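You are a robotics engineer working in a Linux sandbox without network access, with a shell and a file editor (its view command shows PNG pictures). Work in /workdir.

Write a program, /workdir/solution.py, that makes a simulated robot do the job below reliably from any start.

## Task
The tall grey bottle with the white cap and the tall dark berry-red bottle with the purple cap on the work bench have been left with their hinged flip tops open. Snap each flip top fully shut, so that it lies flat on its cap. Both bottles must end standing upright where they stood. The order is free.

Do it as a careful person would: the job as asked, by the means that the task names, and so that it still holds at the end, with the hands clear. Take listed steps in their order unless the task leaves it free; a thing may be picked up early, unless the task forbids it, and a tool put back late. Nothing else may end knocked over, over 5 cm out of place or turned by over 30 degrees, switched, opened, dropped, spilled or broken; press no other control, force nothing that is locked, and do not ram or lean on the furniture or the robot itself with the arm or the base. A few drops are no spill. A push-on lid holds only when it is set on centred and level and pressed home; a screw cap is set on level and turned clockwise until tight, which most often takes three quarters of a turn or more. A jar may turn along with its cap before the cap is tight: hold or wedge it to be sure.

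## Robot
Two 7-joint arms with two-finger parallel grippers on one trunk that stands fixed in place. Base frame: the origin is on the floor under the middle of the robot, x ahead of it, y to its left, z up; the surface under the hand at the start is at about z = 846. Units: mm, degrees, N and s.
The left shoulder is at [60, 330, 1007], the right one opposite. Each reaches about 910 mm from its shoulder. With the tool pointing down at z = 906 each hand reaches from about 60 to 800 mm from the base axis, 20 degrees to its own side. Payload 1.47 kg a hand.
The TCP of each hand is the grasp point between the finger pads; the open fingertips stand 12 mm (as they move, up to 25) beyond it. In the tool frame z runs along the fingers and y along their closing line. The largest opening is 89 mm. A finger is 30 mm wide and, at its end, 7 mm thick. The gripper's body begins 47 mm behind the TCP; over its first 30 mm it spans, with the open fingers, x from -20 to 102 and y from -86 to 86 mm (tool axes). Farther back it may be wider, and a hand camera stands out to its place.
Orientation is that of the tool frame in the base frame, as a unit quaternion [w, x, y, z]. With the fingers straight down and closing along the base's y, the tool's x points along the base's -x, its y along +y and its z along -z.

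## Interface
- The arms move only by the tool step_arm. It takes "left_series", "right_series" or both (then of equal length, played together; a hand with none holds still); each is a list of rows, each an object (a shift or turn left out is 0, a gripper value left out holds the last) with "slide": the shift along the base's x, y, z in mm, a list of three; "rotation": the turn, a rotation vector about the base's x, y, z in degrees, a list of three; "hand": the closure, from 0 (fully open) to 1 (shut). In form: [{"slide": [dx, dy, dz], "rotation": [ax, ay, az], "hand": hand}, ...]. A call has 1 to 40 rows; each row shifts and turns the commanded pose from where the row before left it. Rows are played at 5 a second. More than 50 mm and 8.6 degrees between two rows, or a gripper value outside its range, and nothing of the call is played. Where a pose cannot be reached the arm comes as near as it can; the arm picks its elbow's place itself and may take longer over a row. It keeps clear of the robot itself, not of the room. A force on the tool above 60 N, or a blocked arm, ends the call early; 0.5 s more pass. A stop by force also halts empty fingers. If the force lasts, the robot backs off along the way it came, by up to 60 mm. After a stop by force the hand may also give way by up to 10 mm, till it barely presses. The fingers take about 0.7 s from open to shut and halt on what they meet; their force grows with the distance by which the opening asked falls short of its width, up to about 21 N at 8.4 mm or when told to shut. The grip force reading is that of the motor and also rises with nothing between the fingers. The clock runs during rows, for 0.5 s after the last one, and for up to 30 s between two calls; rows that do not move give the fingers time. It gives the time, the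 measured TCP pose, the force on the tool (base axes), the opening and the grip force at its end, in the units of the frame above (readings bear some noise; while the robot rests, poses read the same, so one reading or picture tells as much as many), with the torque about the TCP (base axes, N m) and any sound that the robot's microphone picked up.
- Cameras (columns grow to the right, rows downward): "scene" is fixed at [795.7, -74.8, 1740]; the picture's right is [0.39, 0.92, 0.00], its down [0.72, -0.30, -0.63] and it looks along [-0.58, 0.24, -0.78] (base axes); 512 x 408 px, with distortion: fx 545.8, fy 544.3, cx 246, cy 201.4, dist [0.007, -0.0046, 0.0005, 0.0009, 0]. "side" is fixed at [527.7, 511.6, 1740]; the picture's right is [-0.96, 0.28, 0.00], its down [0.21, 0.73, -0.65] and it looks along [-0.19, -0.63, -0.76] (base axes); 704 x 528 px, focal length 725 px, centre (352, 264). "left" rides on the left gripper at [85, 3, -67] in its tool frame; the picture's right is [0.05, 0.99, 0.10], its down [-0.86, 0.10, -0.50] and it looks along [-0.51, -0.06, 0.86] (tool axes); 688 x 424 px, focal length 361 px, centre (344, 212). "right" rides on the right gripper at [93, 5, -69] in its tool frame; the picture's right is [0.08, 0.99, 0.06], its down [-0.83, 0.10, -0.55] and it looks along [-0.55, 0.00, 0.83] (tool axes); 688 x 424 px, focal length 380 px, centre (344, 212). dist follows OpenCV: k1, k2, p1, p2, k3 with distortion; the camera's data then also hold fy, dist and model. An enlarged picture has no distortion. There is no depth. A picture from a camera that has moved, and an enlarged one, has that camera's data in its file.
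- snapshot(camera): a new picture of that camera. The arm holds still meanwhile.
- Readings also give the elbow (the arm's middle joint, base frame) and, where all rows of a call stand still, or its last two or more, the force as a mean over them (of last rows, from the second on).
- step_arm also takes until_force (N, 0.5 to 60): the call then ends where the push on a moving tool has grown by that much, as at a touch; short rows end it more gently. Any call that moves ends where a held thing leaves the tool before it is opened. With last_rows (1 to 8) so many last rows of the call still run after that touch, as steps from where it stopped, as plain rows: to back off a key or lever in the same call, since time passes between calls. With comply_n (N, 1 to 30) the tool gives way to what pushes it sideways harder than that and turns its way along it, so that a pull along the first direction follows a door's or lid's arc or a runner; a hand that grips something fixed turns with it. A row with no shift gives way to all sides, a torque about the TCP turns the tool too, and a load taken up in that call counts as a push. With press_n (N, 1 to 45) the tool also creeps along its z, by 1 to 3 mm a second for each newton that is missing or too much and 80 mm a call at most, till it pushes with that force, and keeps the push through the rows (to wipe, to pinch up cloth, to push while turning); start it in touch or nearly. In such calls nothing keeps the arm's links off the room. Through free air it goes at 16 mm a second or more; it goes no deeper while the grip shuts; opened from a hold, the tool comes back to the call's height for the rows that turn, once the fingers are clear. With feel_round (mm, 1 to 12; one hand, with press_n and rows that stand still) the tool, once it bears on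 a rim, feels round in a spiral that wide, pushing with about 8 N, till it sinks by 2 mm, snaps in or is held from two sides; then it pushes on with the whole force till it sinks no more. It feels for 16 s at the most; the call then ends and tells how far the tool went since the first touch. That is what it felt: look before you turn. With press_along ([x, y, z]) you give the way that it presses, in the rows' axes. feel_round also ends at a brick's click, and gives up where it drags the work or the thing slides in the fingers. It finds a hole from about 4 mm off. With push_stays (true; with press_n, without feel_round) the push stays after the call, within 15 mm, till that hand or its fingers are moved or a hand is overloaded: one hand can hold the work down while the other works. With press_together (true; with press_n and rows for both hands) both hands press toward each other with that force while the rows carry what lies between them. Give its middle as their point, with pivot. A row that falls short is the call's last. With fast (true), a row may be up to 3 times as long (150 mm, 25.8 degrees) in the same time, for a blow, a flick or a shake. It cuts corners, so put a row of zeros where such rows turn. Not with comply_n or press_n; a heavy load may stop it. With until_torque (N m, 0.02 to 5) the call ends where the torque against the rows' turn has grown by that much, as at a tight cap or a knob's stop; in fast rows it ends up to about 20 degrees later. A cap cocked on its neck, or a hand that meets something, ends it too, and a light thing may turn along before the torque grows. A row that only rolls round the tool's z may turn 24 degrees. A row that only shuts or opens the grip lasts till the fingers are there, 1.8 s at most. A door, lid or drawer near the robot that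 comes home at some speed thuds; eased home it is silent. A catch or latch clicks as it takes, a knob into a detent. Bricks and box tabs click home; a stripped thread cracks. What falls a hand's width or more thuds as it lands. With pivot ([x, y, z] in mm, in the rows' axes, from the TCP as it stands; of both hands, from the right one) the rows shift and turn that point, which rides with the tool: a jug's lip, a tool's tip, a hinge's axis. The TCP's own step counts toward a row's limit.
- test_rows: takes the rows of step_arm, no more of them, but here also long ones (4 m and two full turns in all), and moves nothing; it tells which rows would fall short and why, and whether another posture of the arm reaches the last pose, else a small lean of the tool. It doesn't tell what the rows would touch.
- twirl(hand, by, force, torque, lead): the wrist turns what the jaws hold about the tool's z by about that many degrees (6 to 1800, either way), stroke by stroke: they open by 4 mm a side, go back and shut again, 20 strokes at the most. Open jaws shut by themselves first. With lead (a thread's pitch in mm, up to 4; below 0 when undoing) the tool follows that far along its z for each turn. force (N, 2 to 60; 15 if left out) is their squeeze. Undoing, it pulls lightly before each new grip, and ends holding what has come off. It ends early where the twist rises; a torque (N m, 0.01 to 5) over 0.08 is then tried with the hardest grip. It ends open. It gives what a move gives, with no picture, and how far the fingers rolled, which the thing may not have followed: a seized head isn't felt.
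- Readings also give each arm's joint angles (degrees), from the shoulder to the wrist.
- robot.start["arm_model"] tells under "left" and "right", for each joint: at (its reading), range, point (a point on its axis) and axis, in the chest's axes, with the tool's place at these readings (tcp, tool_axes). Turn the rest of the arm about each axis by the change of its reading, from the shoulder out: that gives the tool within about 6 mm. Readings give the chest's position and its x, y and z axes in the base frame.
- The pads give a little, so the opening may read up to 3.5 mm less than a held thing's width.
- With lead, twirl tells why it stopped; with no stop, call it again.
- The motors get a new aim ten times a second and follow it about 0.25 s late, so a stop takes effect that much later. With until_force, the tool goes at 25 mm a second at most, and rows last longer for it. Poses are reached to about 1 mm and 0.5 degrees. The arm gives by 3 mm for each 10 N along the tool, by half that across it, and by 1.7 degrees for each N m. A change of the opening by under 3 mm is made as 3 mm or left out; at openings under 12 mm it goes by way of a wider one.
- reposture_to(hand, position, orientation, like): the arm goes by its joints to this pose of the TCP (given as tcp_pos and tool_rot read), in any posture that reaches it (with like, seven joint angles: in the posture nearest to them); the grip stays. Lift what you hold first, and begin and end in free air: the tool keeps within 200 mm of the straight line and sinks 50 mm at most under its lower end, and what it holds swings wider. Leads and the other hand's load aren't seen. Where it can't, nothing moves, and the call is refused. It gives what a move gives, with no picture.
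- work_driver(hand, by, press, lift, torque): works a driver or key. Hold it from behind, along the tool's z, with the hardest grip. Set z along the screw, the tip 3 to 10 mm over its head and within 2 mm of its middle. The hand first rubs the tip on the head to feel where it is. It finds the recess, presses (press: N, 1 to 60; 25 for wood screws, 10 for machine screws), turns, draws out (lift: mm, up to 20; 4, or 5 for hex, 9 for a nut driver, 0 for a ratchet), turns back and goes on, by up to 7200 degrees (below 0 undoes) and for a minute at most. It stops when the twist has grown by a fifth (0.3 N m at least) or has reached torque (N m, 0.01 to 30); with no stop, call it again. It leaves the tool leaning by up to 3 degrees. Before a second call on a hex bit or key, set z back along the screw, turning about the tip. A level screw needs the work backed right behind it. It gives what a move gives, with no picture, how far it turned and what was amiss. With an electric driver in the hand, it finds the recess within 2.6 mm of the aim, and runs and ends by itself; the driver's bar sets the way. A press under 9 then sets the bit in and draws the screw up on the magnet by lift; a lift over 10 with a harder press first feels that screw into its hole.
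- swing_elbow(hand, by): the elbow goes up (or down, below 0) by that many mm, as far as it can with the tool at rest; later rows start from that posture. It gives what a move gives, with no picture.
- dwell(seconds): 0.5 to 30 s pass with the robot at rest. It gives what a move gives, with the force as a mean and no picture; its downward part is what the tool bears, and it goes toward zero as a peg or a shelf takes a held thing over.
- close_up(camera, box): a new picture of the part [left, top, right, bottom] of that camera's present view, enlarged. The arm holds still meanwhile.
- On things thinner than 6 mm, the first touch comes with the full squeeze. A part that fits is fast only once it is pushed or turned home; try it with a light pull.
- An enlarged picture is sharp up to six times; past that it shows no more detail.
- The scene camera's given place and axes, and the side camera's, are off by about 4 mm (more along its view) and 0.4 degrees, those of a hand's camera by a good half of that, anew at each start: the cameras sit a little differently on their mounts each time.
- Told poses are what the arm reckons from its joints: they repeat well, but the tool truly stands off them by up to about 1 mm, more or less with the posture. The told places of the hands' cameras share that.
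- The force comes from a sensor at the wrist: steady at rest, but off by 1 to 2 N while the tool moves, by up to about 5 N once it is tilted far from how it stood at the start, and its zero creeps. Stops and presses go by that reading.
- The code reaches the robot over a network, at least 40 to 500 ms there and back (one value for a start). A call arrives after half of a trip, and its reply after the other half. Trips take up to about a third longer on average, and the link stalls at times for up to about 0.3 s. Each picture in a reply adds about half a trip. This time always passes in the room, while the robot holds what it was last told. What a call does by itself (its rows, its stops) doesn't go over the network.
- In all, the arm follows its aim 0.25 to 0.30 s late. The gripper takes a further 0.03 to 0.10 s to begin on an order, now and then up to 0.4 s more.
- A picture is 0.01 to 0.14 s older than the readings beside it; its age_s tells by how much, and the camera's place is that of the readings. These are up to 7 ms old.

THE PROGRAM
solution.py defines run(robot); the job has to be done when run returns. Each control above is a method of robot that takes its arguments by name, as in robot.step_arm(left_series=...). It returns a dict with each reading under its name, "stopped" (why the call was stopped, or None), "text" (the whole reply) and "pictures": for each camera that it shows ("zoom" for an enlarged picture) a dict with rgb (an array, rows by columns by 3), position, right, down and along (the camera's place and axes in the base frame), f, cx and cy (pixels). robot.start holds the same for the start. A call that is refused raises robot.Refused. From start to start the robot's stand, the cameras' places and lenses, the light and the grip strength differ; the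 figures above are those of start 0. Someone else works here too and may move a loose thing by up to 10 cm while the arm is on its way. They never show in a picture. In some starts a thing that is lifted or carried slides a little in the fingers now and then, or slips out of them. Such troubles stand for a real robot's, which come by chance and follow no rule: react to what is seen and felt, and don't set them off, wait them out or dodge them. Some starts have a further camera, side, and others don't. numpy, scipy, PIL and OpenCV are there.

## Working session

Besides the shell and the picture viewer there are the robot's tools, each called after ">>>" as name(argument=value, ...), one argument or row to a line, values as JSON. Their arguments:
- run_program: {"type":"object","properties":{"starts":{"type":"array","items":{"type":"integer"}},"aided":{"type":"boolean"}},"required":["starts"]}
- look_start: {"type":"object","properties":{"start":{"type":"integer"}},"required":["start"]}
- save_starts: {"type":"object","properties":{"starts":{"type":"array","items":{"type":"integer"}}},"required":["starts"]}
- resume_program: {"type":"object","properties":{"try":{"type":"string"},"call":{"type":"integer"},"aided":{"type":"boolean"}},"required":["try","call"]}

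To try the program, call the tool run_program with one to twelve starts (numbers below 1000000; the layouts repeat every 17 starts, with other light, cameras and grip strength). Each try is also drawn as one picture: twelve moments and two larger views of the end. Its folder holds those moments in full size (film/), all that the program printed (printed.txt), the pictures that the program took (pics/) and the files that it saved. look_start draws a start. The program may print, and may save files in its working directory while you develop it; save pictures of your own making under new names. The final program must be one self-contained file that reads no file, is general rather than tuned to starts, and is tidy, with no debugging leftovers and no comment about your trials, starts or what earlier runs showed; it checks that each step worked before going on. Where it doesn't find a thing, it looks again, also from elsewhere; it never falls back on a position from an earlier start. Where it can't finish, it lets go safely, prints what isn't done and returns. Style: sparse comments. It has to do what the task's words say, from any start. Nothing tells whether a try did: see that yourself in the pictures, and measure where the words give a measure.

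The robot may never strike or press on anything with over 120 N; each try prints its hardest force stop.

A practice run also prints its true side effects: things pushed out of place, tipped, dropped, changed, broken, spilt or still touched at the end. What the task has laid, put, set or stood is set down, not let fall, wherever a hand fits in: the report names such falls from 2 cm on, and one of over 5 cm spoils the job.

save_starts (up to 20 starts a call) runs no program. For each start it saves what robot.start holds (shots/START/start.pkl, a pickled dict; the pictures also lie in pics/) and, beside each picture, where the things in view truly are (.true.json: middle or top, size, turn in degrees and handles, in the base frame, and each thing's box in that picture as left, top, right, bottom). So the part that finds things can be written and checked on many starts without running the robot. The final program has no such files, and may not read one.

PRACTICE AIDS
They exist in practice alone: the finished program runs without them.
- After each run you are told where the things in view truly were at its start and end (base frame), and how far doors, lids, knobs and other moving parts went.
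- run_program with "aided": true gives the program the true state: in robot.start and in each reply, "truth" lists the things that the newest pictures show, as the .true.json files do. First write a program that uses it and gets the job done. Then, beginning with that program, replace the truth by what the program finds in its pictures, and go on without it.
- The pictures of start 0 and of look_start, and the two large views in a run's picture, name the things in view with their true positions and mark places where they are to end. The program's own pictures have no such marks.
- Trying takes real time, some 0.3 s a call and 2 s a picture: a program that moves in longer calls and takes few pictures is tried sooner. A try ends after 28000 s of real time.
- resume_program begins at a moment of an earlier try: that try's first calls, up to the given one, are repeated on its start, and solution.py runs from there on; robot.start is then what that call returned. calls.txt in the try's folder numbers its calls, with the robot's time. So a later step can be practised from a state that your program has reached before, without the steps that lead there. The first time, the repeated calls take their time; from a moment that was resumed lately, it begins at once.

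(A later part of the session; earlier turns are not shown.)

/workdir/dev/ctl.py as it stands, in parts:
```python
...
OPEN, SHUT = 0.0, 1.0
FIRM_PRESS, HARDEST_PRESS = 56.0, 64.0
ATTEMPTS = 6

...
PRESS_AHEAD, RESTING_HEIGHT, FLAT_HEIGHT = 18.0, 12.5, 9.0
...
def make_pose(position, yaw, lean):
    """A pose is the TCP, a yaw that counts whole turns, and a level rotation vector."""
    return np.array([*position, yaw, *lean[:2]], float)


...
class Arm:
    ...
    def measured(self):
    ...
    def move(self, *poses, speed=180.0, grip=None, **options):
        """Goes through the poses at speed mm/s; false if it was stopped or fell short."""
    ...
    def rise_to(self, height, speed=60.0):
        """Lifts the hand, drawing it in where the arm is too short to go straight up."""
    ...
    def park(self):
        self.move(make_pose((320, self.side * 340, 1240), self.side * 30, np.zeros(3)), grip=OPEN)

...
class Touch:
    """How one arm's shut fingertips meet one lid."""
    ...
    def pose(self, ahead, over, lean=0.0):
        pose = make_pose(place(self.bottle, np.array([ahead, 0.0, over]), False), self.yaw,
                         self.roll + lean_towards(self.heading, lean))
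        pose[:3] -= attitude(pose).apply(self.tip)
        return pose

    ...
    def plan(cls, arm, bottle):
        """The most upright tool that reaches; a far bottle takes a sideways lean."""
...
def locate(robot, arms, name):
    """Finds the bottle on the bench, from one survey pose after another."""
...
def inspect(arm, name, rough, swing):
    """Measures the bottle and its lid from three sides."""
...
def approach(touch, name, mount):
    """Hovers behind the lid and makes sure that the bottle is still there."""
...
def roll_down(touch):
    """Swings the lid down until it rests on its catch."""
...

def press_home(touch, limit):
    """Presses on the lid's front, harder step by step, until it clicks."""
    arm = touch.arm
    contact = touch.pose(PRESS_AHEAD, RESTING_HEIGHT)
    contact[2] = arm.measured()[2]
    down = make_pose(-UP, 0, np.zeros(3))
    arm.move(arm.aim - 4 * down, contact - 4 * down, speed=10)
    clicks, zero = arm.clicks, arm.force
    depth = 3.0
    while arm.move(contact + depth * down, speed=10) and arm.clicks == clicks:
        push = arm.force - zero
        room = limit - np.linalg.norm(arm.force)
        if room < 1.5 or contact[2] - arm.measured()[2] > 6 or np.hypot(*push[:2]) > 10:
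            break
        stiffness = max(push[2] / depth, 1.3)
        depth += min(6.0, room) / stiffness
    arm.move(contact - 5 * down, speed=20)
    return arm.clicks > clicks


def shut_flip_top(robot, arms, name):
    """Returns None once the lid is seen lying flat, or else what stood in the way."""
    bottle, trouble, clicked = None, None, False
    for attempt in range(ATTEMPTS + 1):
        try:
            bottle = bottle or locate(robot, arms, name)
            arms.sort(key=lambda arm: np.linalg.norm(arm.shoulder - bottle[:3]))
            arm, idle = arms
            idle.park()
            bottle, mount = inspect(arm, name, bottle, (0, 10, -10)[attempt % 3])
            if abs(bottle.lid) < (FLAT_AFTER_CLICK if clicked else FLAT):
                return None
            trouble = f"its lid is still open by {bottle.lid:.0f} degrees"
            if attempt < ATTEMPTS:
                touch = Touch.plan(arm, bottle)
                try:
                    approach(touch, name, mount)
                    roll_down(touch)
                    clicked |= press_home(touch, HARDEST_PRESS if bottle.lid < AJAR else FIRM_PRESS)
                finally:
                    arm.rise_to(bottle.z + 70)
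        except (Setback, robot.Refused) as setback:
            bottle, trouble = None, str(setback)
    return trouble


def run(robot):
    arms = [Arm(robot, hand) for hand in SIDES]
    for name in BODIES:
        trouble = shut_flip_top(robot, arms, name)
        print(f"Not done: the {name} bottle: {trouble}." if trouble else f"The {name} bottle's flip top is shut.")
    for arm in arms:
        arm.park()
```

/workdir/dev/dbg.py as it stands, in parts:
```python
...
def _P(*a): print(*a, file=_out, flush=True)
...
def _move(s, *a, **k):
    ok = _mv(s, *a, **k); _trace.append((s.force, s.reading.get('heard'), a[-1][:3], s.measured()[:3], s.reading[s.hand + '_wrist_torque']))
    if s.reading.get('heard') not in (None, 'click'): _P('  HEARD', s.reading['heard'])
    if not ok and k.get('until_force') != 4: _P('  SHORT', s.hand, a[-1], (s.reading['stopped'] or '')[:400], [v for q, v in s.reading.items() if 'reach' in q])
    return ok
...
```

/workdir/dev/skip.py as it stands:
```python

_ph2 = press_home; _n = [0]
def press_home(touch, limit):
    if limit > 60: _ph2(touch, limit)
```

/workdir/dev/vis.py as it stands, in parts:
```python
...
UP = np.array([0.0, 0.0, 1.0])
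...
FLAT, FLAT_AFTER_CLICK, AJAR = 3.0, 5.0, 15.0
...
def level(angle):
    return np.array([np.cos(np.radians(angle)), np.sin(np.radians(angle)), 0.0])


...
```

>>> run_program(
  starts=[2,6,5,10,11,14,15,16],
)

```text
start 2: the program ran to its end; ended at 149 s after 86 calls; force stops 0; side effects: none; picture: runs/010_start2/film.png
truly, at the start (base frame, mm): shampoo flip top middle [561.0, 118.0, 1089.0], turned to 76.3 degrees (shut 0.0, open 150.0); conditioner flip top middle [567.0, -118.0, 1084.0], turned to 65.0 degrees (shut 0.0, open 150.0); conditioner bottle middle [579.0, -116.0, 956.0], turned 99.0 degrees; shampoo bottle middle [574.0, 126.0, 958.0], turned 121.0 degrees
truly, at the end (base frame, mm): shampoo flip top middle [574.0, 126.0, 1079.0], turned to -0.0 degrees (shut 0.0, open 150.0); conditioner flip top middle [579.0, -116.0, 1074.0], turned to -0.0 degrees (shut 0.0, open 150.0); shampoo bottle middle [574.0, 126.0, 958.0], turned 121.0 degrees
truly, parts that move: shampoo flip top turns from 0 (shut) to 150 (open) degrees: 76.3 at the start, -0 to 76.3 on the way, -0 at the end; conditioner flip top turns from 0 (shut) to 150 (open) degrees: 65 at the start, -0 to 65 on the way, -0 at the end; face steamer switch turns from -12 (shut) to 12 (open) degrees: -12 at the start, -12 to -12 on the way, -12 at the end; nail lamp start button slides from 0 (shut) to 2 (open) mm: -0 at the start, -0 to -0 on the way, -0 at the end; wax warmer dial turns from 0 (shut) to 180 (open) degrees: 0 at the start, 0 to 0 on the way, 0 at the end; roller set switch turns from -12 (shut) to 12 (open) degrees: -12 at the start, -12 to -12 on the way, -12 at the end; roller set lid turns from 0 (shut) to 105 (open) degrees: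 -0 at the start, -0 to -0 on the way, -0 at the end
The grey bottle's flip top is shut.
The berry-red bottle's flip top is shut.

start 6: the program ran to its end; ended at 188 s after 113 calls; force stops 1, the hardest at 61 N; side effects: none; picture: runs/010_start6/film.png
truly, at the start (base frame, mm): shampoo flip top middle [498.0, 133.0, 1104.0], turned to 65.0 degrees (shut 0.0, open 150.0); conditioner flip top middle [485.0, -131.0, 1099.0], turned to 65.0 degrees (shut 0.0, open 150.0); conditioner bottle middle [497.0, -130.0, 971.0], turned 95.0 degrees; shampoo bottle middle [505.0, 123.0, 974.0], turned 39.0 degrees
truly, at the end (base frame, mm): shampoo flip top middle [506.0, 123.0, 1094.0], turned to -0.0 degrees (shut 0.0, open 150.0); conditioner flip top middle [497.0, -130.0, 1089.0], turned to -0.0 degrees (shut 0.0, open 150.0); conditioner bottle middle [497.0, -130.0, 971.0], turned 95.0 degrees; shampoo bottle middle [506.0, 123.0, 974.0], turned 39.0 degrees
truly, parts that move: shampoo flip top turns from 0 (shut) to 150 (open) degrees: 65 at the start, 0 to 65 on the way, -0 at the end; conditioner flip top turns from 0 (shut) to 150 (open) degrees: 65 at the start, -0 to 65 on the way, -0 at the end; face steamer switch turns from -12 (shut) to 12 (open) degrees: -12 at the start, -12 to -12 on the way, -12 at the end; nail lamp start button slides from 0 (shut) to 2 (open) mm: -0 at the start, -0 to -0 on the way, -0 at the end; wax warmer dial turns from 0 (shut) to 180 (open) degrees: 0 at the start, 0 to 0 on the way, 0 at the end; roller set switch turns from -12 (shut) to 12 (open) degrees: -12 at the start, -12 to -12 on the way, -12 at the end; roller set lid turns from 0 (shut) to 105 (open) degrees: -0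 at the start, -0 to -0 on the way, -0 at the end
The grey bottle's flip top is shut.
The berry-red bottle's flip top is shut.

start 5: the program ran to its end; ended at 143 s after 80 calls; force stops 0; side effects: none; picture: runs/010_start5/film.png
truly, at the start (base frame, mm): shampoo flip top middle [518.0, 179.0, 1090.0], turned to 65.0 degrees (shut 0.0, open 150.0); conditioner flip top middle [542.0, -71.0, 1085.0], turned to 65.0 degrees (shut 0.0, open 150.0); conditioner bottle middle [550.0, -61.0, 957.0], turned 144.0 degrees
truly, at the end (base frame, mm): shampoo flip top middle [530.0, 183.0, 1080.0], turned to -0.0 degrees (shut 0.0, open 150.0); conditioner flip top middle [550.0, -61.0, 1075.0], turned to -0.0 degrees (shut 0.0, open 150.0); shampoo bottle middle [530.0, 183.0, 959.0], turned 111.0 degrees
truly, parts that move: shampoo flip top turns from 0 (shut) to 150 (open) degrees: 65 at the start, -0 to 65 on the way, -0 at the end; conditioner flip top turns from 0 (shut) to 150 (open) degrees: 65 at the start, -0 to 65 on the way, -0 at the end; face steamer switch turns from -12 (shut) to 12 (open) degrees: -12 at the start, -12 to -12 on the way, -12 at the end; nail lamp start button slides from 0 (shut) to 2 (open) mm: -0 at the start, -0 to -0 on the way, -0 at the end; wax warmer dial turns from 0 (shut) to 180 (open) degrees: 0 at the start, 0 to 0 on the way, 0 at the end; roller set switch turns from -12 (shut) to 12 (open) degrees: -12 at the start, -12 to -12 on the way, -12 at the end; roller set lid turns from 0 (shut) to 105 (open) degrees: -0 at the start, -0 to -0 on the way, -0 at the end
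The grey bottle's flip top is shut.
The berry-red bottle's flip top is shut.

start 10: the program ran to its end; ended at 129 s after 72 calls; force stops 0; side effects: none; picture: runs/010_start10/film.png
truly, at the start (base frame, mm): shampoo flip top middle [544.0, 76.0, 1102.0], turned to 65.0 degrees (shut 0.0, open 150.0); conditioner flip top middle [524.0, -177.0, 1097.0], turned to 72.0 degrees (shut 0.0, open 150.0); conditioner bottle middle [536.0, -169.0, 969.0], turned 126.0 degrees; shampoo bottle middle [554.0, 83.0, 972.0], turned 128.0 degrees
truly, at the end (base frame, mm): shampoo flip top middle [554.0, 83.0, 1092.0], turned to -0.0 degrees (shut 0.0, open 150.0); conditioner flip top middle [536.0, -169.0, 1087.0], turned to -0.0 degrees (shut 0.0, open 150.0); conditioner bottle middle [536.0, -169.0, 969.0], turned 126.0 degrees; shampoo bottle middle [554.0, 83.0, 972.0], turned 128.0 degrees
truly, parts that move: shampoo flip top turns from 0 (shut) to 150 (open) degrees: 65 at the start, -0 to 65 on the way, -0 at the end; conditioner flip top turns from 0 (shut) to 150 (open) degrees: 72 at the start, -0 to 72 on the way, -0 at the end; face steamer switch turns from -12 (shut) to 12 (open) degrees: -12 at the start, -12 to -12 on the way, -12 at the end; nail lamp start button slides from 0 (shut) to 2 (open) mm: -0 at the start, -0 to -0 on the way, -0 at the end; wax warmer dial turns from 0 (shut) to 180 (open) degrees: 0 at the start, 0 to 0 on the way, 0 at the end; roller set switch turns from -12 (shut) to 12 (open) degrees: -12 at the start, -12 to -12 on the way, -12 at the end
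The grey bottle's flip top is shut.
The berry-red bottle's flip top is shut.

start 11: the program ran to its end; ended at 131 s after 70 calls; force stops 0; side effects: none; picture: runs/010_start11/film.png
truly, at the start (base frame, mm): shampoo flip top middle [492.0, 134.0, 1100.0], turned to 54.2 degrees (shut 0.0, open 150.0); conditioner flip top middle [508.0, -127.0, 1095.0], turned to 68.4 degrees (shut 0.0, open 150.0); shampoo bottle middle [502.0, 135.0, 970.0], turned 96.0 degrees; conditioner bottle middle [516.0, -116.0, 967.0], turned 142.0 degrees
truly, at the end (base frame, mm): shampoo flip top middle [502.0, 135.0, 1090.0], turned to -0.0 degrees (shut 0.0, open 150.0); conditioner flip top middle [516.0, -116.0, 1085.0], turned to -0.0 degrees (shut 0.0, open 150.0); shampoo bottle middle [502.0, 135.0, 970.0], turned 96.0 degrees; conditioner bottle middle [516.0, -116.0, 967.0], turned 142.0 degrees
truly, parts that move: shampoo flip top turns from 0 (shut) to 150 (open) degrees: 54.2 at the start, -0 to 54.2 on the way, -0 at the end; conditioner flip top turns from 0 (shut) to 150 (open) degrees: 68.4 at the start, 0 to 68.4 on the way, -0 at the end; face steamer switch turns from -12 (shut) to 12 (open) degrees: -12 at the start, -12 to -12 on the way, -12 at the end; nail lamp start button slides from 0 (shut) to 2 (open) mm: -0 at the start, -0 to -0 on the way, -0 at the end; wax warmer dial turns from 0 (shut) to 180 (open) degrees: 0 at the start, 0 to 0 on the way, 0 at the end; roller set switch turns from -12 (shut) to 12 (open) degrees: -12 at the start, -12 to -12 on the way, -12 at the end; roller set lid turns from 0 (shut) to 105 (open) degrees: -0 at the start, -0 to -0 on the way, -0 at the end
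The grey bottle's flip top is shut.
The berry-red bottle's flip top is shut.

start 14: the program ran to its end; ended at 125 s after 72 calls; force stops 0; side effects: none; picture: runs/010_start14/film.png
truly, at the start (base frame, mm): shampoo flip top middle [545.0, 152.0, 1098.0], turned to 72.5 degrees (shut 0.0, open 150.0); conditioner flip top middle [550.0, -79.0, 1092.0], turned to 57.3 degrees (shut 0.0, open 150.0); conditioner bottle middle [560.0, -78.0, 965.0], turned 94.0 degrees; shampoo bottle middle [558.0, 147.0, 967.0], turned 68.0 degrees
truly, at the end (base frame, mm): shampoo flip top middle [558.0, 147.0, 1087.0], turned to -0.0 degrees (shut 0.0, open 150.0); conditioner flip top middle [560.0, -78.0, 1082.0], turned to 0.0 degrees (shut 0.0, open 150.0); shampoo bottle middle [558.0, 147.0, 967.0], turned 68.0 degrees
truly, parts that move: shampoo flip top turns from 0 (shut) to 150 (open) degrees: 72.5 at the start, -0 to 72.5 on the way, -0 at the end; conditioner flip top turns from 0 (shut) to 150 (open) degrees: 57.3 at the start, 0 to 57.3 on the way, 0 at the end; face steamer switch turns from -12 (shut) to 12 (open) degrees: -12 at the start, -12 to -12 on the way, -12 at the end; nail lamp start button slides from 0 (shut) to 2 (open) mm: -0 at the start, -0 to -0 on the way, -0 at the end; wax warmer dial turns from 0 (shut) to 180 (open) degrees: 0 at the start, 0 to 0 on the way, 0 at the end
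The grey bottle's flip top is shut.
The berry-red bottle's flip top is shut.

start 15: the program ran to its end; ended at 127 s after 70 calls; force stops 0; side effects: none; picture: runs/010_start15/film.png
truly, at the start (base frame, mm): shampoo flip top middle [530.0, 116.0, 1100.0], turned to 61.8 degrees (shut 0.0, open 150.0); conditioner flip top middle [521.0, -129.0, 1094.0], turned to 55.3 degrees (shut 0.0, open 150.0); conditioner bottle middle [530.0, -125.0, 967.0], turned 114.0 degrees
truly, at the end (base frame, mm): shampoo flip top middle [541.0, 113.0, 1089.0], turned to -0.0 degrees (shut 0.0, open 150.0); conditioner flip top middle [530.0, -125.0, 1084.0], turned to 0.0 degrees (shut 0.0, open 150.0); conditioner bottle middle [530.0, -125.0, 967.0], turned 114.0 degrees; shampoo bottle middle [541.0, 113.0, 969.0], turned 74.0 degrees
truly, parts that move: shampoo flip top turns from 0 (shut) to 150 (open) degrees: 61.8 at the start, -0 to 61.8 on the way, -0 at the end; conditioner flip top turns from 0 (shut) to 150 (open) degrees: 55.3 at the start, 0 to 55.3 on the way, 0 at the end; face steamer switch turns from -12 (shut) to 12 (open) degrees: -12 at the start, -12 to -12 on the way, -12 at the end; nail lamp start button slides from 0 (shut) to 2 (open) mm: -0 at the start, -0 to -0 on the way, -0 at the end; wax warmer dial turns from 0 (shut) to 180 (open) degrees: 0 at the start, 0 to 0 on the way, 0 at the end; roller set switch turns from -12 (shut) to 12 (open) degrees: -12 at the start, -12 to -12 on the way, -12 at the end
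The grey bottle's flip top is shut.
The berry-red bottle's flip top is shut.

start 16: the program ran to its end; ended at 137 s after 71 calls; force stops 0; side effects: none; picture: runs/010_start16/film.png
truly, at the start (base frame, mm): shampoo flip top middle [558.0, 174.0, 1097.0], turned to 53.3 degrees (shut 0.0, open 150.0); conditioner flip top middle [548.0, -90.0, 1093.0], turned to 65.0 degrees (shut 0.0, open 150.0); shampoo bottle middle [567.0, 178.0, 967.0], turned 112.0 degrees; conditioner bottle middle [554.0, -79.0, 965.0], turned 150.0 degrees
truly, at the end (base frame, mm): shampoo flip top middle [567.0, 178.0, 1087.0], turned to -0.0 degrees (shut 0.0, open 150.0); conditioner flip top middle [554.0, -79.0, 1082.0], turned to -0.0 degrees (shut 0.0, open 150.0); shampoo bottle middle [567.0, 178.0, 967.0], turned 112.0 degrees
truly, parts that move: shampoo flip top turns from 0 (shut) to 150 (open) degrees: 53.3 at the start, 0 to 53.3 on the way, -0 at the end; conditioner flip top turns from 0 (shut) to 150 (open) degrees: 65 at the start, -0 to 65 on the way, -0 at the end; face steamer switch turns from -12 (shut) to 12 (open) degrees: -12 at the start, -12 to -12 on the way, -12 at the end; nail lamp start button slides from 0 (shut) to 2 (open) mm: -0 at the start, -0 to -0 on the way, -0 at the end; wax warmer dial turns from 0 (shut) to 180 (open) degrees: 0 at the start, 0 to 0 on the way, 0 at the end; roller set switch turns from -12 (shut) to 12 (open) degrees: -12 at the start, -12 to -12 on the way, -12 at the end; roller set lid turns from 0 (shut) to 105 (open) degrees: -0 at the start, -0 to -0 on the way, -0 at the end
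The grey bottle's flip top is shut.
The berry-red bottle's flip top is shut.
```

```bash
cd /workdir/runs; for r in 010*; do echo == $r; grep -v -e "^locate" -e hover -e cand $r/out.txt | sed 's/\] \[.*//' | cut -c1-330; done; cd ../dev; cat > pr.py <<'E'
import pickle,sys,numpy as np
np.set_printoptions(suppress=True,linewidth=200,precision=1)
for r in sys.argv[1:]:
    for e in pickle.load(open('/workdir/runs/%s/log2.pkl'%r,'rb')):
        if e[0]=='press':
            b=e[2];h=np.radians(b[3]);R=np.array([[np.cos(h),np.sin(h),0],[-np.sin(h),np.cos(h),0],[0,0,1]])
            print(r,np.array(b))
            for F,heard,aim,pos,T in e[1]:
                F=R@F;T=R@np.array(T)
                print('   F',F,'aim',R@(aim-b[:3])-(0,0,25),'at',R@(pos-b[:3])-(0,0,25),'T',T*1000,heard or '')
E
python pr.py 010_start6 | tail -32
```

```text
== 010_start10
 fit grey [ 553.5   83.  1085.9   37.7   64.     1.     1. 
 press touch dz 0.2 Fmax 22 side 1.5 click at [(-2, 22)]
 fit grey [ 553.6   83.6 1086.9   39.9    0.4    1.     1. 
 fit berr [ 536.6 -168.9 1080.5   36.2   71.7    1.     1. 
 press touch dz 0.8 Fmax 12 side 1.6 click at [(-2, 12)]
 fit berr [ 537.  -168.8 1080.9   36.     0.     1.     1. 
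== 010_start11
 fit grey [ 500.3  134.6 1084.     5.5   53.     1.     1. 
 press touch dz 0.0 Fmax 19 side 2.0 click at [(-2, 19)]
 fit grey [ 500.5  134.4 1085.     6.2   -0.7    1.     1. 
 fit berr [ 515.5 -116.7 1080.3   52.3   68.9    1.     1. 
 press touch dz -0.9 Fmax 7 side 0.6 click at [(-2, 7)]
 fit berr [ 515.7 -116.5 1079.1   51.2    0.3    1.     1. 
== 010_start14
 fit grey [ 557.2  147.4 1083.5  -21.4   71.5    1.     1. 
 press touch dz -1.6 Fmax 18 side 1.8 click at [(-2, 18)]
 fit grey [ 556.3  147.7 1083.5  -22.1   -0.3    1.     1. 
 fit berr [ 559.8  -78.5 1077.     4.5   57.1    1.     1. 
 press touch dz -0.4 Fmax 17 side 1.9 click at [(-2, 17)]
 fit berr [ 560.4  -78.4 1076.6    4.6    0.8    1.     1. 
== 010_start15
 fit grey [ 540.2  113.4 1083.5  -17.1   62.     1.     1. 
 press touch dz 0.1 Fmax 12 side 1.3 click at [(-2, 12)]
 fit grey [ 540.3  113.1 1084.2  -16.9   -1.2    1.     1. 
 fit berr [ 529.9 -124.6 1079.9   24.3   55.4    1.     1. 
 press touch dz -1.3 Fmax 6 side 0.7 click at [(-2, 6)]
 fit berr [ 530.  -124.7 1079.2   23.6    0.5    1.     1. 
== 010_start16
 fit grey [ 565.9  177.9 1083.6   21.7   53.2    1.     1. 
 press touch dz -1.9 Fmax 11 side 1.5 click at [(-2, 11)]
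 fit grey [ 566.2  177.9 1083.3   21.1   -0.4    1.     1. 
 fit berr [ 554.1  -79.4 1077.6   59.5   65.4    1.     1. 
 press touch dz -0.3 Fmax 17 side 2.0 click at [(-2, 17)]
 fit berr [ 554.5  -79.7 1077.1   59.4    0.5    1.     1. 
== 010_start2
 fit grey [ 574.7  126.3 1073.3   30.7   76.2    1.     1. 
  SHORT left [ 590.3  135.5 1063.9   30.7    0.     0. ] stopped in row 2 (left hand): the arm was blocked; the commanded pose is now the measured one []
 press touch dz -0.1 Fmax 52 side 4.5 click at [(-2, 3)]
 fit grey [ 574.1  126.3 1075.3   31.5    0.1    1.     1. 
 fit berr [ 579.7 -115.6 1070.3    9.7   65.4    1.     1. 
  SHORT right [ 597.3 -112.6 1058.2 -170.3    0.     0. ] stopped in row 2 (right hand): the arm was blocked; the commanded pose is now the measured one []
 press touch dz -2.1 Fmax 52 side 1.5 click at [(-2, 3)]
 fit berr [ 579.3 -115.6 1070.5    9.3    0.2    1.     1. 
== 010_start5
 fit grey [ 528.2  184.1 1077.7   20.3   64.7    1.     1. 
 press touch dz -3.6 Fmax 53 side 3.0 click at [(-2, 53)]
 fit grey [ 528.3  183.9 1077.9   20.1    0.     1.     1. 
 fit berr [ 549.4  -60.7 1069.3   54.    65.4    1.     1. 
 press touch dz 0.2 Fmax 23 side 0.8 click at [(-2, 23)]
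 fit berr [ 549.6  -60.4 1068.4   53.     2.3    1.     1. 
== 010_start6
 fit grey [ 504.5  123.9 1090.7  -51.1   64.9    1.     1. 
 press touch dz -2.2 Fmax 53 side 2.0 click at [(-2, 53)]
 fit grey [ 505.3  123.9 1090.7  -50.3    0.4    1.     1. 
 fit berr [ 496.8 -130.1 1083.9    5.4   65.4    1.     1. 
 press touch dz -0.3 Fmax 54 side 1.6 click at []
 fit berr [ 496.8 -129.8 1083.5    5.4    9.7    1.     1. 
  SHORT right [ 514.7 -128.1 1075.5    5.4    0.     0. ] stopped in row 3 (right hand): the force on the tool passed its limit at 61 N (the readings are from after the stop); the commanded pose is now the measured one []
 press touch dz 0.1 Fmax 57 side 1.8 click at [(-2, 3)]
 fit berr [ 496.8 -130.  1083.7    5.2    1.5    1.     1. 
   F [ 0.2 -1.  38.6] aim [ 18.   -0.  -19.3] at [20.  -0.1  9. ] T [  0.8 192.1  20. ] 
   F [-0.3 -1.  43.6] aim [ 18.   -0.  -23.9] at [19.7 -0.2  8.8] T [ -0.5 270.2  10. ] 
   F [-0.4 -1.2 49.1] aim [ 18.   -0.  -28.5] at [20.6 -0.1  8.7] T [ -5.  312.4  20. ] 
   F [-0.8 -1.8 53.3] aim [ 18.   -0.  -33.1] at [19.9  0.2  7. ] T [ 15.4 719.9  20. ] click
   F [ 0.5 -0.   0.3] aim [18.  -0.  15.4] at [17.3 -0.1 14.8] T [ 6.5 71.8  0. ] 
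010_start6 [ 496.8 -130.1 1083.9    5.4   65.4    1.     1. ]
   F [0.3 0.1 0.2] aim [18.   0.  16.2] at [17.   0.2 15.7] T [-6.2 40.8  0. ] 
   F [-0.2 -0.5  5.3] aim [18.   0.   9.2] at [17.7  0.1 12.1] T [34.6 47.   0. ] 
   F [-0.2 -0.3 11. ] aim [18.   0.   5.6] at [18.4  0.1 11.6] T [-11.5  91.5   0. ] 
   F [-0.2 -0.2 15.2] aim [18.  0.  2.] at [18.2  0.1 11.5] T [-27.6 133.2  10. ] 
   F [-0.3 -0.8 20.5] aim [18.   0.  -2.1] at [18.7  0.  11.1] T [  4.1 150.3  20. ] 
   F [-0.3 -1.  25.9] aim [18.   0.  -6.3] at [19.4  0.3 11.3] T [  6.  170.2  20. ] 
   F [-0.2 -0.5 31.6] aim [ 18.    0.  -10.6] at [19.  -0.1 11.1] T [ 30.6 218.1  10. ] 
   F [-0.1 -0.4 36.9] aim [ 18.    0.  -14.9] at [19.6 -0.  10.9] T [ 13.5 249.8  10. ] 
   F [-0.3 -1.4 43.7] aim [ 18.    0.  -19.3] at [20.4 -0.1 10.5] T [-20.7 313.3  30. ] 
   F [-0.5 -1.5 49.4] aim [ 18.    0.  -23.7] at [20.5 -0.2 10.4] T [-35.9 365.   30. ] 
   F [-0.4 -1.5 54.5] aim [ 18.    0.  -28.1] at [21.2 -0.3 10.5] T [ -8.5 442.8  40. ] 
   F [-0.2 -0.1  0.3] aim [18.   0.  17.2] at [17.7 -0.3 16.4] T [ -3.8 -39.8   0. ] 
010_start6 [ 496.8 -129.8 1083.5    5.4    9.7    1.     1. ]
   F [0.  0.  0.3] aim [18.  -0.  16.6] at [17.8 -0.  16.4] T [ 0.  0. 10.] 
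   F [-0.1  0.3  4.9] aim [18.  -0.   9.6] at [17.5 -0.1 12.3] T [-58.8  15.6   0. ] 
   F [-0.5  0.  10.4] aim [18.  -0.   5.7] at [18.  -0.1 12.2] T [-55.   55.4   0. ] 
   F [-0.5 -0.7 15.4] aim [18.  -0.   1.6] at [18.5  0.  12. ] T [-1.5 90.5  0. ] 
   F [-0.5 -1.  22.6] aim [18.  -0.  -2.8] at [18.9  0.2 11.8] T [-48.5 125.1  10. ] 
   F [-0.5 -1.  28.2] aim [18.  -0.  -6.9] at [19.2  0.2 11.6] T [-24.8 163.   10. ] 
   F [-0.5 -1.1 33.5] aim [ 18.   -0.  -11.1] at [19.6 -0.2 11.5] T [-32.9 183.9  30. ] 
   F [-0.6 -1.1 38.9] aim [ 18.   -0.  -15.4] at [19.9 -0.2 11.2] T [-37.2 244.6  40. ] 
   F [-0.7 -1.5 44.4] aim [ 18.   -0.  -19.8] at [20.3  0.2 11.2] T [-40.6 315.2  20. ] 
   F [-0.6 -1.5 49.9] aim [ 18.   -0.  -24.2] at [20.7  0.2 11.1] T [-63.9 387.7  20. ] 
   F [-0.7 -1.6 56.8] aim [ 18.   -0.  -28.6] at [21.4  0.2 10.9] T [-54.6 487.3  40. ] 
   F [-0.1 -0.5  3.3] aim [ 18.  -0. -33.] at [21.8 -0.1  9.8] T [15.6 58.8 20. ] click
   F [ 0.1 -0.1  0. ] aim [18.  -0.  17.6] at [17.5  0.2 16.4] T [ 11.8  19.  -10. ] 
```

```bash
cd /workdir/dev; python - <<'E'
c=open('ctl.py').read()
a=c.index("def press_home("); b=c.index("def shut_flip_top(")
c=c[:a]+'''def press_home(touch, limit):
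    """Presses on the lid's front edge, harder step by step; true if it clicked."""
    arm = touch.arm
    contact = touch.pose(PRESS_AHEAD, RESTING_HEIGHT)
    contact[2] = arm.measured()[2]
    down = make_pose(-UP, 0, np.zeros(3))
    arm.move(arm.aim - 4 * down, contact - 4 * down, speed=10)
    clicks, zero = arm.clicks, arm.force
    depth, trim = 3.0, np.zeros(6)
    while arm.move(contact + depth * down + trim, speed=10) and arm.clicks == clicks:
        push, drift = arm.force - zero, arm.measured() - contact
        room = limit - np.linalg.norm(arm.force)
        if room < 1.5 or drift[2] < -6 or np.hypot(*push[:2]) > 10:
            break
        stiffness = max(push[2] / depth, 1.3)
        depth += min(3.0, room) / stiffness
        # The loaded arm gives way sideways too, which would tilt the bottle.
        trim -= 0.8 * drift * (1, 1, 0, 0, 1, 1)
    arm.move(contact - 5 * down, speed=20)
    return arm.clicks > clicks


'''+c[b:]
open('ctl.py','w').write(c)
d=open('dbg.py').read()
d=d.replace("a[-1][:3], s.measured()[:3]","a[-1], s.measured()")
open('dbg.py','w').write(d)
p=open('pr.py').read()
p=p.replace("R@(aim-b[:3])-(0,0,25)","R@(aim[:3]-b[:3])-(0,0,25),-R[:2,:2]@aim[4:]").replace("R@(pos-b[:3])-(0,0,25),'T',T*1000","R@(pos[:3]-b[:3])-(0,0,25),-R[:2,:2]@pos[4:],'back %.1f'%(T[1]*1000/max(F[2],1))")
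open('pr.py','w').write(p)
E
cat vis.py ctl.py dbg.py > ../solution.py
```

```text
(no output)
```

>>> run_program(
  starts=[2,6],
)

```text
start 2: the program ran to its end; ended at 162 s after 99 calls; force stops 0; side effects: none; picture: runs/011_start2/film.png
truly, at the start (base frame, mm): shampoo flip top middle [561.0, 118.0, 1089.0], turned to 76.3 degrees (shut 0.0, open 150.0); conditioner flip top middle [567.0, -118.0, 1084.0], turned to 65.0 degrees (shut 0.0, open 150.0); conditioner bottle middle [579.0, -116.0, 956.0], turned 99.0 degrees; shampoo bottle middle [574.0, 126.0, 958.0], turned 121.0 degrees
truly, at the end (base frame, mm): shampoo flip top middle [573.0, 125.0, 1079.0], turned to -0.0 degrees (shut 0.0, open 150.0); conditioner flip top middle [579.0, -116.0, 1074.0], turned to -0.0 degrees (shut 0.0, open 150.0); shampoo bottle middle [573.0, 125.0, 958.0], turned 121.0 degrees
truly, parts that move: shampoo flip top turns from 0 (shut) to 150 (open) degrees: 76.3 at the start, -0 to 76.3 on the way, -0 at the end; conditioner flip top turns from 0 (shut) to 150 (open) degrees: 65 at the start, -0 to 65 on the way, -0 at the end; face steamer switch turns from -12 (shut) to 12 (open) degrees: -12 at the start, -12 to -12 on the way, -12 at the end; nail lamp start button slides from 0 (shut) to 2 (open) mm: -0 at the start, -0 to -0 on the way, -0 at the end; wax warmer dial turns from 0 (shut) to 180 (open) degrees: 0 at the start, 0 to 0 on the way, 0 at the end; roller set switch turns from -12 (shut) to 12 (open) degrees: -12 at the start, -12 to -12 on the way, -12 at the end; roller set lid turns from 0 (shut) to 105 (open) degrees: -0 at the start, -0 to -0 on the way, -0 at the end
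The grey bottle's flip top is shut.
The berry-red bottle's flip top is shut.

start 6: the program ran to its end; ended at 146 s after 99 calls; force stops 0; side effects: none; picture: runs/011_start6/film.png
truly, at the start (base frame, mm): shampoo flip top middle [498.0, 133.0, 1104.0], turned to 65.0 degrees (shut 0.0, open 150.0); conditioner flip top middle [485.0, -131.0, 1099.0], turned to 65.0 degrees (shut 0.0, open 150.0); conditioner bottle middle [497.0, -130.0, 971.0], turned 95.0 degrees; shampoo bottle middle [505.0, 123.0, 974.0], turned 39.0 degrees
truly, at the end (base frame, mm): shampoo flip top middle [505.0, 124.0, 1094.0], turned to -0.0 degrees (shut 0.0, open 150.0); conditioner flip top middle [497.0, -129.0, 1089.0], turned to -0.0 degrees (shut 0.0, open 150.0); conditioner bottle middle [497.0, -129.0, 971.0], turned 95.0 degrees; shampoo bottle middle [505.0, 124.0, 974.0], turned 39.0 degrees
truly, parts that move: shampoo flip top turns from 0 (shut) to 150 (open) degrees: 65 at the start, -0 to 65 on the way, -0 at the end; conditioner flip top turns from 0 (shut) to 150 (open) degrees: 65 at the start, -0 to 65 on the way, -0 at the end; face steamer switch turns from -12 (shut) to 12 (open) degrees: -12 at the start, -12 to -12 on the way, -12 at the end; nail lamp start button slides from 0 (shut) to 2 (open) mm: -0 at the start, -0 to -0 on the way, -0 at the end; wax warmer dial turns from 0 (shut) to 180 (open) degrees: 0 at the start, 0 to 0 on the way, 0 at the end; roller set switch turns from -12 (shut) to 12 (open) degrees: -12 at the start, -12 to -12 on the way, -12 at the end; roller set lid turns from 0 (shut) to 105 (open) degrees: -0 at the start, -0 to -0 on the way, -0 at the end
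The grey bottle's flip top is shut.
The berry-red bottle's flip top is shut.
```

```bash
cd /workdir/dev; grep -h -e press -e SHORT ../runs/011*/out.txt; python pr.py 011_start6 | tail -24;  python pr.py 011_start2 | tail -20
```

```text
 press touch dz -0.1 Fmax 51 side 4.7 click at [(-2, 51)]
 press touch dz -1.9 Fmax 48 side 4.8 click at [(-2, 48)]
 press touch dz -1.3 Fmax 45 side 3.0 click at [(-2, 45)]
 press touch dz -0.6 Fmax 54 side 5.2 click at [(-2, 52)]
   F [ 2.8  1.1 44.9] aim [ 15.6  -1.3 -25.2] [ 1.2 -1.7] at [19.3 -0.1  7.5] [-0.3  0. ] back 9.8 click
   F [ 0.3 -0.3  0.1] aim [18.1  0.  16.2] [0. 0.] at [18.6  0.1 15.7] [-0.1 -0.3] back 32.5 
011_start6 [ 496.4 -130.3 1084.2    5.2   65.4    1.     1. ]
   F [0.1 0.1 0.1] aim [18.   0.  15.9] [0. 0.] at [18.1  0.2 15.5] [ 0.2 -0. ] back 20.8 
   F [0. 0. 5.] aim [18.   0.   8.9] [0. 0.] at [18.3 -0.  11.6] [0.1 0.1] back 10.5 
   F [1.4 0.4 8.2] aim [17.8  0.   7.1] [-0.1 -0.1] at [18.  -0.3 11.5] [-0.5  0.1] back 7.3 
   F [ 1.3 -1.  10.3] aim [17.7  0.3  5.3] [ 0.3 -0.2] at [18.3 -0.1 11.4] [-0.2  0.1] back 5.4 
   F [ 2.1 -0.1 13.3] aim [17.5  0.4  3.3] [ 0.4 -0.3] at [18.3 -0.  11.3] [0.  0.1] back 6.0 
   F [ 2.2 -0.3 14.6] aim [17.3  0.4  1.4] [ 0.4 -0.4] at [18.  -0.1 11.3] [0.  0.2] back 5.6 
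   F [ 1.8 -0.5 17.4] aim [17.2  0.5 -0.8] [ 0.4 -0.6] at [18.3 -0.1 11.2] [0.  0.3] back 7.5 
   F [ 1.  -1.  19.6] aim [16.9  0.6 -3. ] [ 0.4 -0.8] at [18.5  0.2 10.8] [-0.  -0.3] back 6.5 
   F [ 2.7 -1.1 23.6] aim [16.5  0.4 -5.3] [ 0.4 -0.6] at [18.2  0.1 10.6] [-0.3  0.4] back 2.9 
   F [ 2.4 -1.2 26.8] aim [16.4  0.4 -7.5] [ 0.7 -0.9] at [18.2  0.2 10.5] [-0.1  0.5] back 4.0 
   F [ 2.8 -1.1 30.2] aim [16.2  0.2 -9.7] [ 0.8 -1.2] at [18.4  0.3 10.5] [0. 0.] back 4.6 
   F [ 2.  -1.5 32.9] aim [ 15.9   0.  -11.8] [ 0.8 -1.2] at [18.4  0.2 10.3] [0.  0.1] back 5.8 
   F [ 3.3 -0.5 35.3] aim [ 15.6  -0.1 -14. ] [ 0.8 -1.3] at [18.3 -0.  10.3] [-0.2  0.2] back 4.7 
   F [ 2.5 -0.6 38.3] aim [ 15.4  -0.1 -16.2] [ 0.9 -1.5] at [18.2 -0.1 10.4] [-0.2  0.5] back 5.0 
   F [ 2.2 -1.  41.2] aim [ 15.2   0.  -18.4] [ 1.1 -1.9] at [18.6  0.1 10.1] [ 0.2 -0.2] back 5.5 
   F [ 3.8  0.2 44.4] aim [ 14.8  -0.1 -20.6] [ 0.9 -1.7] at [18.4 -0.1 10.2] [-0.2  0.1] back 4.4 
   F [ 3.3 -0.  47.1] aim [ 14.4  -0.  -22.8] [ 1.1 -1.8] at [18.4 -0.1 10.1] [-0.3  0.1] back 4.9 
   F [ 3.2 -1.2 51.3] aim [ 14.   0. -25.] [ 1.4 -1.9] at [18.5  0.  10. ] [0.2 0.2] back 4.4 
   F [ 4.6 -0.5 53.6] aim [ 13.6  -0.  -27.2] [ 1.2 -2.1] at [18.4  0.1 10. ] [0.1 0.5] back 3.6 
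   F [ 5.2 -0.1 52.5] aim [ 13.3  -0.1 -28.8] [ 1.1 -2.4] at [18.1 -0.1  8. ] [-0.4 -0.4] back 8.4 click
   F [0.  0.1 0. ] aim [18.   0.  16.9] [0. 0.] at [17.7 -0.7 16.4] [-0.2 -0.3] back 3.6 
011_start2 [ 580.5 -115.3 1070.1    9.6   65.3    1.     1. ]
   F [0.  0.  0.3] aim [17.9  0.  14.5] [0. 0.] at [17.  -0.6 14.6] [ 0.2 -0. ] back 18.1 
   F [-0.2 -0.3  4.1] aim [17.9  0.   7.5] [0. 0.] at [17.3 -0.6 10.5] [0.1 0.2] back 12.0 
   F [-0.1 -0.6  7.8] aim [18.4  0.5  5.2] [-0.1 -0.2] at [18.2 -0.4 10.4] [-0.2  0.1] back 12.4 
   F [ 0.2 -1.2 10.3] aim [18.1  0.8  3.1] [ 0.1 -0.3] at [17.4 -0.5 10.2] [-0.2  0. ] back 13.1 
   F [-0.1 -0.9 13.1] aim [18.5  1.2  0.9] [ 0.3 -0.3] at [18.2 -0.4 10. ] [-0.2  0.1] back 11.0 
   F [-0.3 -1.8 15.1] aim [18.2  1.5 -1.4] [ 0.4 -0.4] at [17.9 -0.1  9.9] [0.5 0.4] back 7.0 
   F [ 0.1 -2.2 17.9] aim [18.2  1.6 -3.7] [ 0.  -0.7] at [17.7 -0.3  9.8] [-0.1 -0.1] back 10.0 
   F [-0.3 -2.5 21.1] aim [18.4  1.9 -6. ] [ 0.1 -0.7] at [17.9 -0.1  9.7] [-0.1  0.2] back 5.0 
   F [ 0.1 -2.4 23.9] aim [18.4  2.  -8.3] [ 0.2 -0.8] at [18.3  0.2  9.5] [-0.1  0.4] back 7.5 
   F [ 0.3 -2.5 26.8] aim [ 18.    1.8 -10.6] [ 0.3 -1.1] at [17.5 -0.5  9.3] [-0.1  0.4] back 8.7 
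   F [-0.  -2.6 29.2] aim [ 18.3   2.2 -13. ] [ 0.3 -1.4] at [17.7 -0.3  9.2] [ 0.1 -0. ] back 6.5 
   F [-0.2 -2.8 33. ] aim [ 18.5   2.4 -15.3] [ 0.3 -1.4] at [18.2 -0.1  9.3] [0.  0.2] back 7.4 
   F [ 0.2 -3.6 35.3] aim [ 18.2   2.5 -17.6] [ 0.2 -1.6] at [18.3  0.3  9.2] [0.1 0.1] back 6.6 
   F [-0.3 -3.5 38. ] aim [ 17.9   2.2 -19.9] [ 0.1 -1.7] at [17.5 -0.5  9.1] [0.1 0.2] back 6.1 
   F [-0.2 -4.1 41.7] aim [ 18.2   2.6 -22.2] [ 0.  -1.8] at [18.  -0.4  9. ] [-0.2  0. ] back 6.7 
   F [-0.1 -3.8 44. ] aim [ 18.1   2.9 -24.5] [ 0.2 -1.9] at [18.1 -0.2  8.9] [-0.2  0.2] back 6.8 
   F [-0.3 -3.9 46.5] aim [ 17.9   3.  -26.8] [ 0.4 -2.1] at [18.2 -0.2  8.8] [-0.3  0.3] back 6.5 
   F [ 3.1 -3.6 47.9] aim [ 17.7   3.2 -29.1] [ 0.6 -2.3] at [19.6  0.4  6.8] [ 0.2 -0.2] back 8.3 click
   F [-0.2 -0.2 -0.6] aim [17.9  0.  15.5] [0. 0.] at [17.1 -0.8 14. ] [-0.3 -0.3] back -26.4 
```

```bash
cd /workdir/dev; python - <<'E'
c=open('ctl.py').read()
a=c.index("def press_home("); b=c.index("def run(")
c=c[:a]+'''def press_home(touch, limit):
    """Presses on the lid's front edge, harder step by step up to limit; true if it clicked."""
    arm = touch.arm
    contact = touch.pose(PRESS_AHEAD, RESTING_HEIGHT)
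    contact[2] = arm.measured()[2]
    down = make_pose(-UP, 0, np.zeros(3))
    arm.move(arm.aim - 4 * down, contact - 4 * down, speed=10)
    clicks, zero = arm.clicks, arm.force
    depth = 3.0
    while arm.move(contact + depth * down, speed=10) and arm.clicks == clicks:
        push = arm.force - zero
        if contact[2] - arm.measured()[2] > 6 or np.hypot(*push[:2]) > 10:
            break
        stiffness = max(push[2] / depth, ARM_STIFFNESS)
        if push[2] > STEPPED_PRESS:
            # In one stroke, since the arm gives up a slow push before the stiffest catches yield.
            arm.move(contact + (depth + (limit - push[2]) / stiffness) * down)
            break
        depth += 5 / stiffness
    arm.move(contact - 5 * down, speed=20)
    return arm.clicks > clicks


def shut_flip_top(robot, arms, name):
    """Returns None once the lid is seen lying flat, or else what stood in the way."""
    bottle, trouble, clicked, presses = None, None, False, 0
    for attempt in range(ATTEMPTS + 1):
        try:
            bottle = bottle or locate(robot, arms, name)
            arm, idle = sorted(arms, key=lambda arm: np.linalg.norm(arm.shoulder - bottle[:3]))
            idle.park()
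            bottle, mount = inspect(arm, name, bottle, (0, 10, -10)[attempt % 3])
            if abs(bottle.lid) < (FLAT_AFTER_CLICK if clicked else FLAT):
                return None
            trouble = f"its lid is still open by {bottle.lid:.0f} degrees"
            if attempt == ATTEMPTS or presses == len(PRESS_LIMITS):
                break
            touch = Touch.plan(arm, bottle)
            try:
                approach(touch, name, mount)
                roll_down(touch)
                clicked |= press_home(touch, PRESS_LIMITS[presses])
                presses += 1
            finally:
                arm.rise_to(bottle.z + 70)
        except (Setback, robot.Refused) as setback:
            bottle, trouble = None, str(setback)
    return trouble


'''+c[b:]
c=c.replace("FIRM_PRESS, HARDEST_PRESS = 56.0, 64.0\n","ARM_STIFFNESS = 1.25\nSTEPPED_PRESS, PRESS_LIMITS = 42.0, (56.0, 66.0, 72.0, 80.0)\n")
open('ctl.py','w').write(c)
open('skip.py','w').write('''
PRESS_LIMITS = (80.0, 80.0)
''')
E
cat vis.py ctl.py dbg.py skip.py > ../solution.py
```

```text
(no output)
```

>>> run_program(
  starts=[2,6],
)

```text
start 2: the program ran to its end; ended at 144 s after 86 calls; force stops 2, the hardest at 77 N; side effects: none; picture: runs/012_start2/film.png
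truly, at the start (base frame, mm): shampoo flip top middle [561.0, 118.0, 1089.0], turned to 76.3 degrees (shut 0.0, open 150.0); conditioner flip top middle [567.0, -118.0, 1084.0], turned to 65.0 degrees (shut 0.0, open 150.0); conditioner bottle middle [579.0, -116.0, 956.0], turned 99.0 degrees; shampoo bottle middle [574.0, 126.0, 958.0], turned 121.0 degrees
truly, at the end (base frame, mm): shampoo flip top middle [574.0, 126.0, 1079.0], turned to -0.0 degrees (shut 0.0, open 150.0); conditioner flip top middle [579.0, -116.0, 1074.0], turned to -0.0 degrees (shut 0.0, open 150.0); shampoo bottle middle [574.0, 126.0, 958.0], turned 121.0 degrees
truly, parts that move: shampoo flip top turns from 0 (shut) to 150 (open) degrees: 76.3 at the start, -0 to 76.3 on the way, -0 at the end; conditioner flip top turns from 0 (shut) to 150 (open) degrees: 65 at the start, -0 to 65 on the way, -0 at the end; face steamer switch turns from -12 (shut) to 12 (open) degrees: -12 at the start, -12 to -12 on the way, -12 at the end; nail lamp start button slides from 0 (shut) to 2 (open) mm: -0 at the start, -0 to -0 on the way, -0 at the end; wax warmer dial turns from 0 (shut) to 180 (open) degrees: 0 at the start, 0 to 0 on the way, 0 at the end; roller set switch turns from -12 (shut) to 12 (open) degrees: -12 at the start, -12 to -12 on the way, -12 at the end; roller set lid turns from 0 (shut) to 105 (open) degrees: -0 at the start, -0 to -0 on the way, -0 at the end
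The grey bottle's flip top is shut.
The berry-red bottle's flip top is shut.

start 6: the program ran to its end; ended at 128 s after 84 calls; force stops 2, the hardest at 78 N; side effects: none; picture: runs/012_start6/film.png
truly, at the start (base frame, mm): shampoo flip top middle [498.0, 133.0, 1104.0], turned to 65.0 degrees (shut 0.0, open 150.0); conditioner flip top middle [485.0, -131.0, 1099.0], turned to 65.0 degrees (shut 0.0, open 150.0); conditioner bottle middle [497.0, -130.0, 971.0], turned 95.0 degrees; shampoo bottle middle [505.0, 123.0, 974.0], turned 39.0 degrees
truly, at the end (base frame, mm): shampoo flip top middle [506.0, 123.0, 1094.0], turned to -0.0 degrees (shut 0.0, open 150.0); conditioner flip top middle [497.0, -130.0, 1089.0], turned to -0.0 degrees (shut 0.0, open 150.0); conditioner bottle middle [497.0, -130.0, 971.0], turned 95.0 degrees; shampoo bottle middle [506.0, 123.0, 974.0], turned 39.0 degrees
truly, parts that move: shampoo flip top turns from 0 (shut) to 150 (open) degrees: 65 at the start, -0 to 65 on the way, -0 at the end; conditioner flip top turns from 0 (shut) to 150 (open) degrees: 65 at the start, -0 to 65 on the way, -0 at the end; face steamer switch turns from -12 (shut) to 12 (open) degrees: -12 at the start, -12 to -12 on the way, -12 at the end; nail lamp start button slides from 0 (shut) to 2 (open) mm: -0 at the start, -0 to -0 on the way, -0 at the end; wax warmer dial turns from 0 (shut) to 180 (open) degrees: 0 at the start, 0 to 0 on the way, 0 at the end; roller set switch turns from -12 (shut) to 12 (open) degrees: -12 at the start, -12 to -12 on the way, -12 at the end; roller set lid turns from 0 (shut) to 105 (open) degrees: -0 at the start, -0 to -0 on the way, -0 at the end
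The grey bottle's flip top is shut.
The berry-red bottle's flip top is shut.
```

```bash
cd /workdir/dev; grep -h -e press -e SHORT -e HEARD ../runs/012*/out.txt; python pr.py 012_start6 | tail -4;  python pr.py 012_start2 | tail -4
```

```text
  SHORT left [ 590.2  135.6 1045.1   30.8    0.     0. ] stopped in row 1 (left hand): the force on the tool passed its limit at 75 N (the readings are from after the stop); the commanded pose is now the measured one []
 press touch dz 0.2 Fmax 47 side 3.6 click at [(-2, 3)]
  SHORT right [ 598.1 -112.5 1040.6 -170.7    0.     0. ] stopped in row 1 (right hand): the force on the tool passed its limit at 77 N (the readings are from after the stop); the commanded pose is now the measured one []
 press touch dz -1.3 Fmax 45 side 1.7 click at [(-2, 2)]
  SHORT left [ 516.   109.7 1063.1  128.9    0.     0. ] stopped in row 1 (left hand): the force on the tool passed its limit at 78 N (the readings are from after the stop); the commanded pose is now the measured one []
 press touch dz -2.0 Fmax 43 side 1.6 click at [(-2, 3)]
  SHORT right [ 514.2 -128.7 1062.3    5.3    0.     0. ] stopped in row 1 (right hand): the force on the tool passed its limit at 78 N (the readings are from after the stop); the commanded pose is now the measured one []
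 press touch dz -0.8 Fmax 42 side 1.5 click at [(-2, 2)]
   F [-0.3 -1.4 38.2] aim [ 18.   -0.  -15.7] [0. 0.] at [19.8 -0.5 10.2] [-0.7  1.8] back 6.1 
   F [-0.1 -1.5 42.3] aim [ 18.   -0.  -19.3] [0. 0.] at [20.3 -0.2 10. ] [-0.7  1.8] back 8.2 
   F [0.5 0.9 2.4] aim [ 18.   -0.  -47.1] [0. 0.] at [23.4 -0.4  8.7] [-1.5  2.2] back 18.9 click
   F [ 0.3 -0.   0.1] aim [18.  -0.  16.7] [0. 0.] at [17.6 -0.3 15.9] [0.2 0.1] back 49.8 
   F [-0.8 -1.1 41.4] aim [ 18.    0.  -21.9] [0. 0.] at [18.5  0.1 10.1] [-0.3  2.2] back 9.7 
   F [-1.3 -1.1 45.1] aim [ 18.    0.  -25.9] [0. 0.] at [18.9  0.1 10. ] [-0.4  2.2] back 8.2 
   F [-0.1  0.1  2.5] aim [ 18.    0.  -53.7] [0. 0.] at [21.4 -0.6  8.9] [-0.8  3.3] back 21.0 click
   F [ 0.3  0.1 -0.2] aim [18.   0.  16.2] [0. 0.] at [18.3  0.6 14.3] [-0.1 -0.1] back 49.3 
```

```bash
cd /workdir/dev; sed -i 's/(56.0, 66.0, 72.0, 80.0)/(56.0, 66.0, 72.0, 78.0)/' ctl.py; cat > skip.py <<'E'

_seen = set(); _lo2 = locate; _in2 = inspect; _rng = np.random.default_rng()
def _shift(b, lo, hi):
    d = _rng.uniform(lo, hi) * level(_rng.uniform(0, 360)); _P('   FAKE SHIFT', d); return b._replace(x=b.x + d[0], y=b.y + d[1])
def locate(robot, arms, name):
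    b = _lo2(robot, arms, name)
    if name not in _seen: _seen.add(name); return _shift(b, 15, 100)
    return b
def inspect(arm, name, *a):
    b, m = _in2(arm, name, *a)
    if name + 'i' not in _seen: _seen.add(name + 'i'); b = _shift(b, 10, 100)
    return b, m
E
cat vis.py ctl.py dbg.py skip.py > ../solution.py
```

```text
(no output)
```

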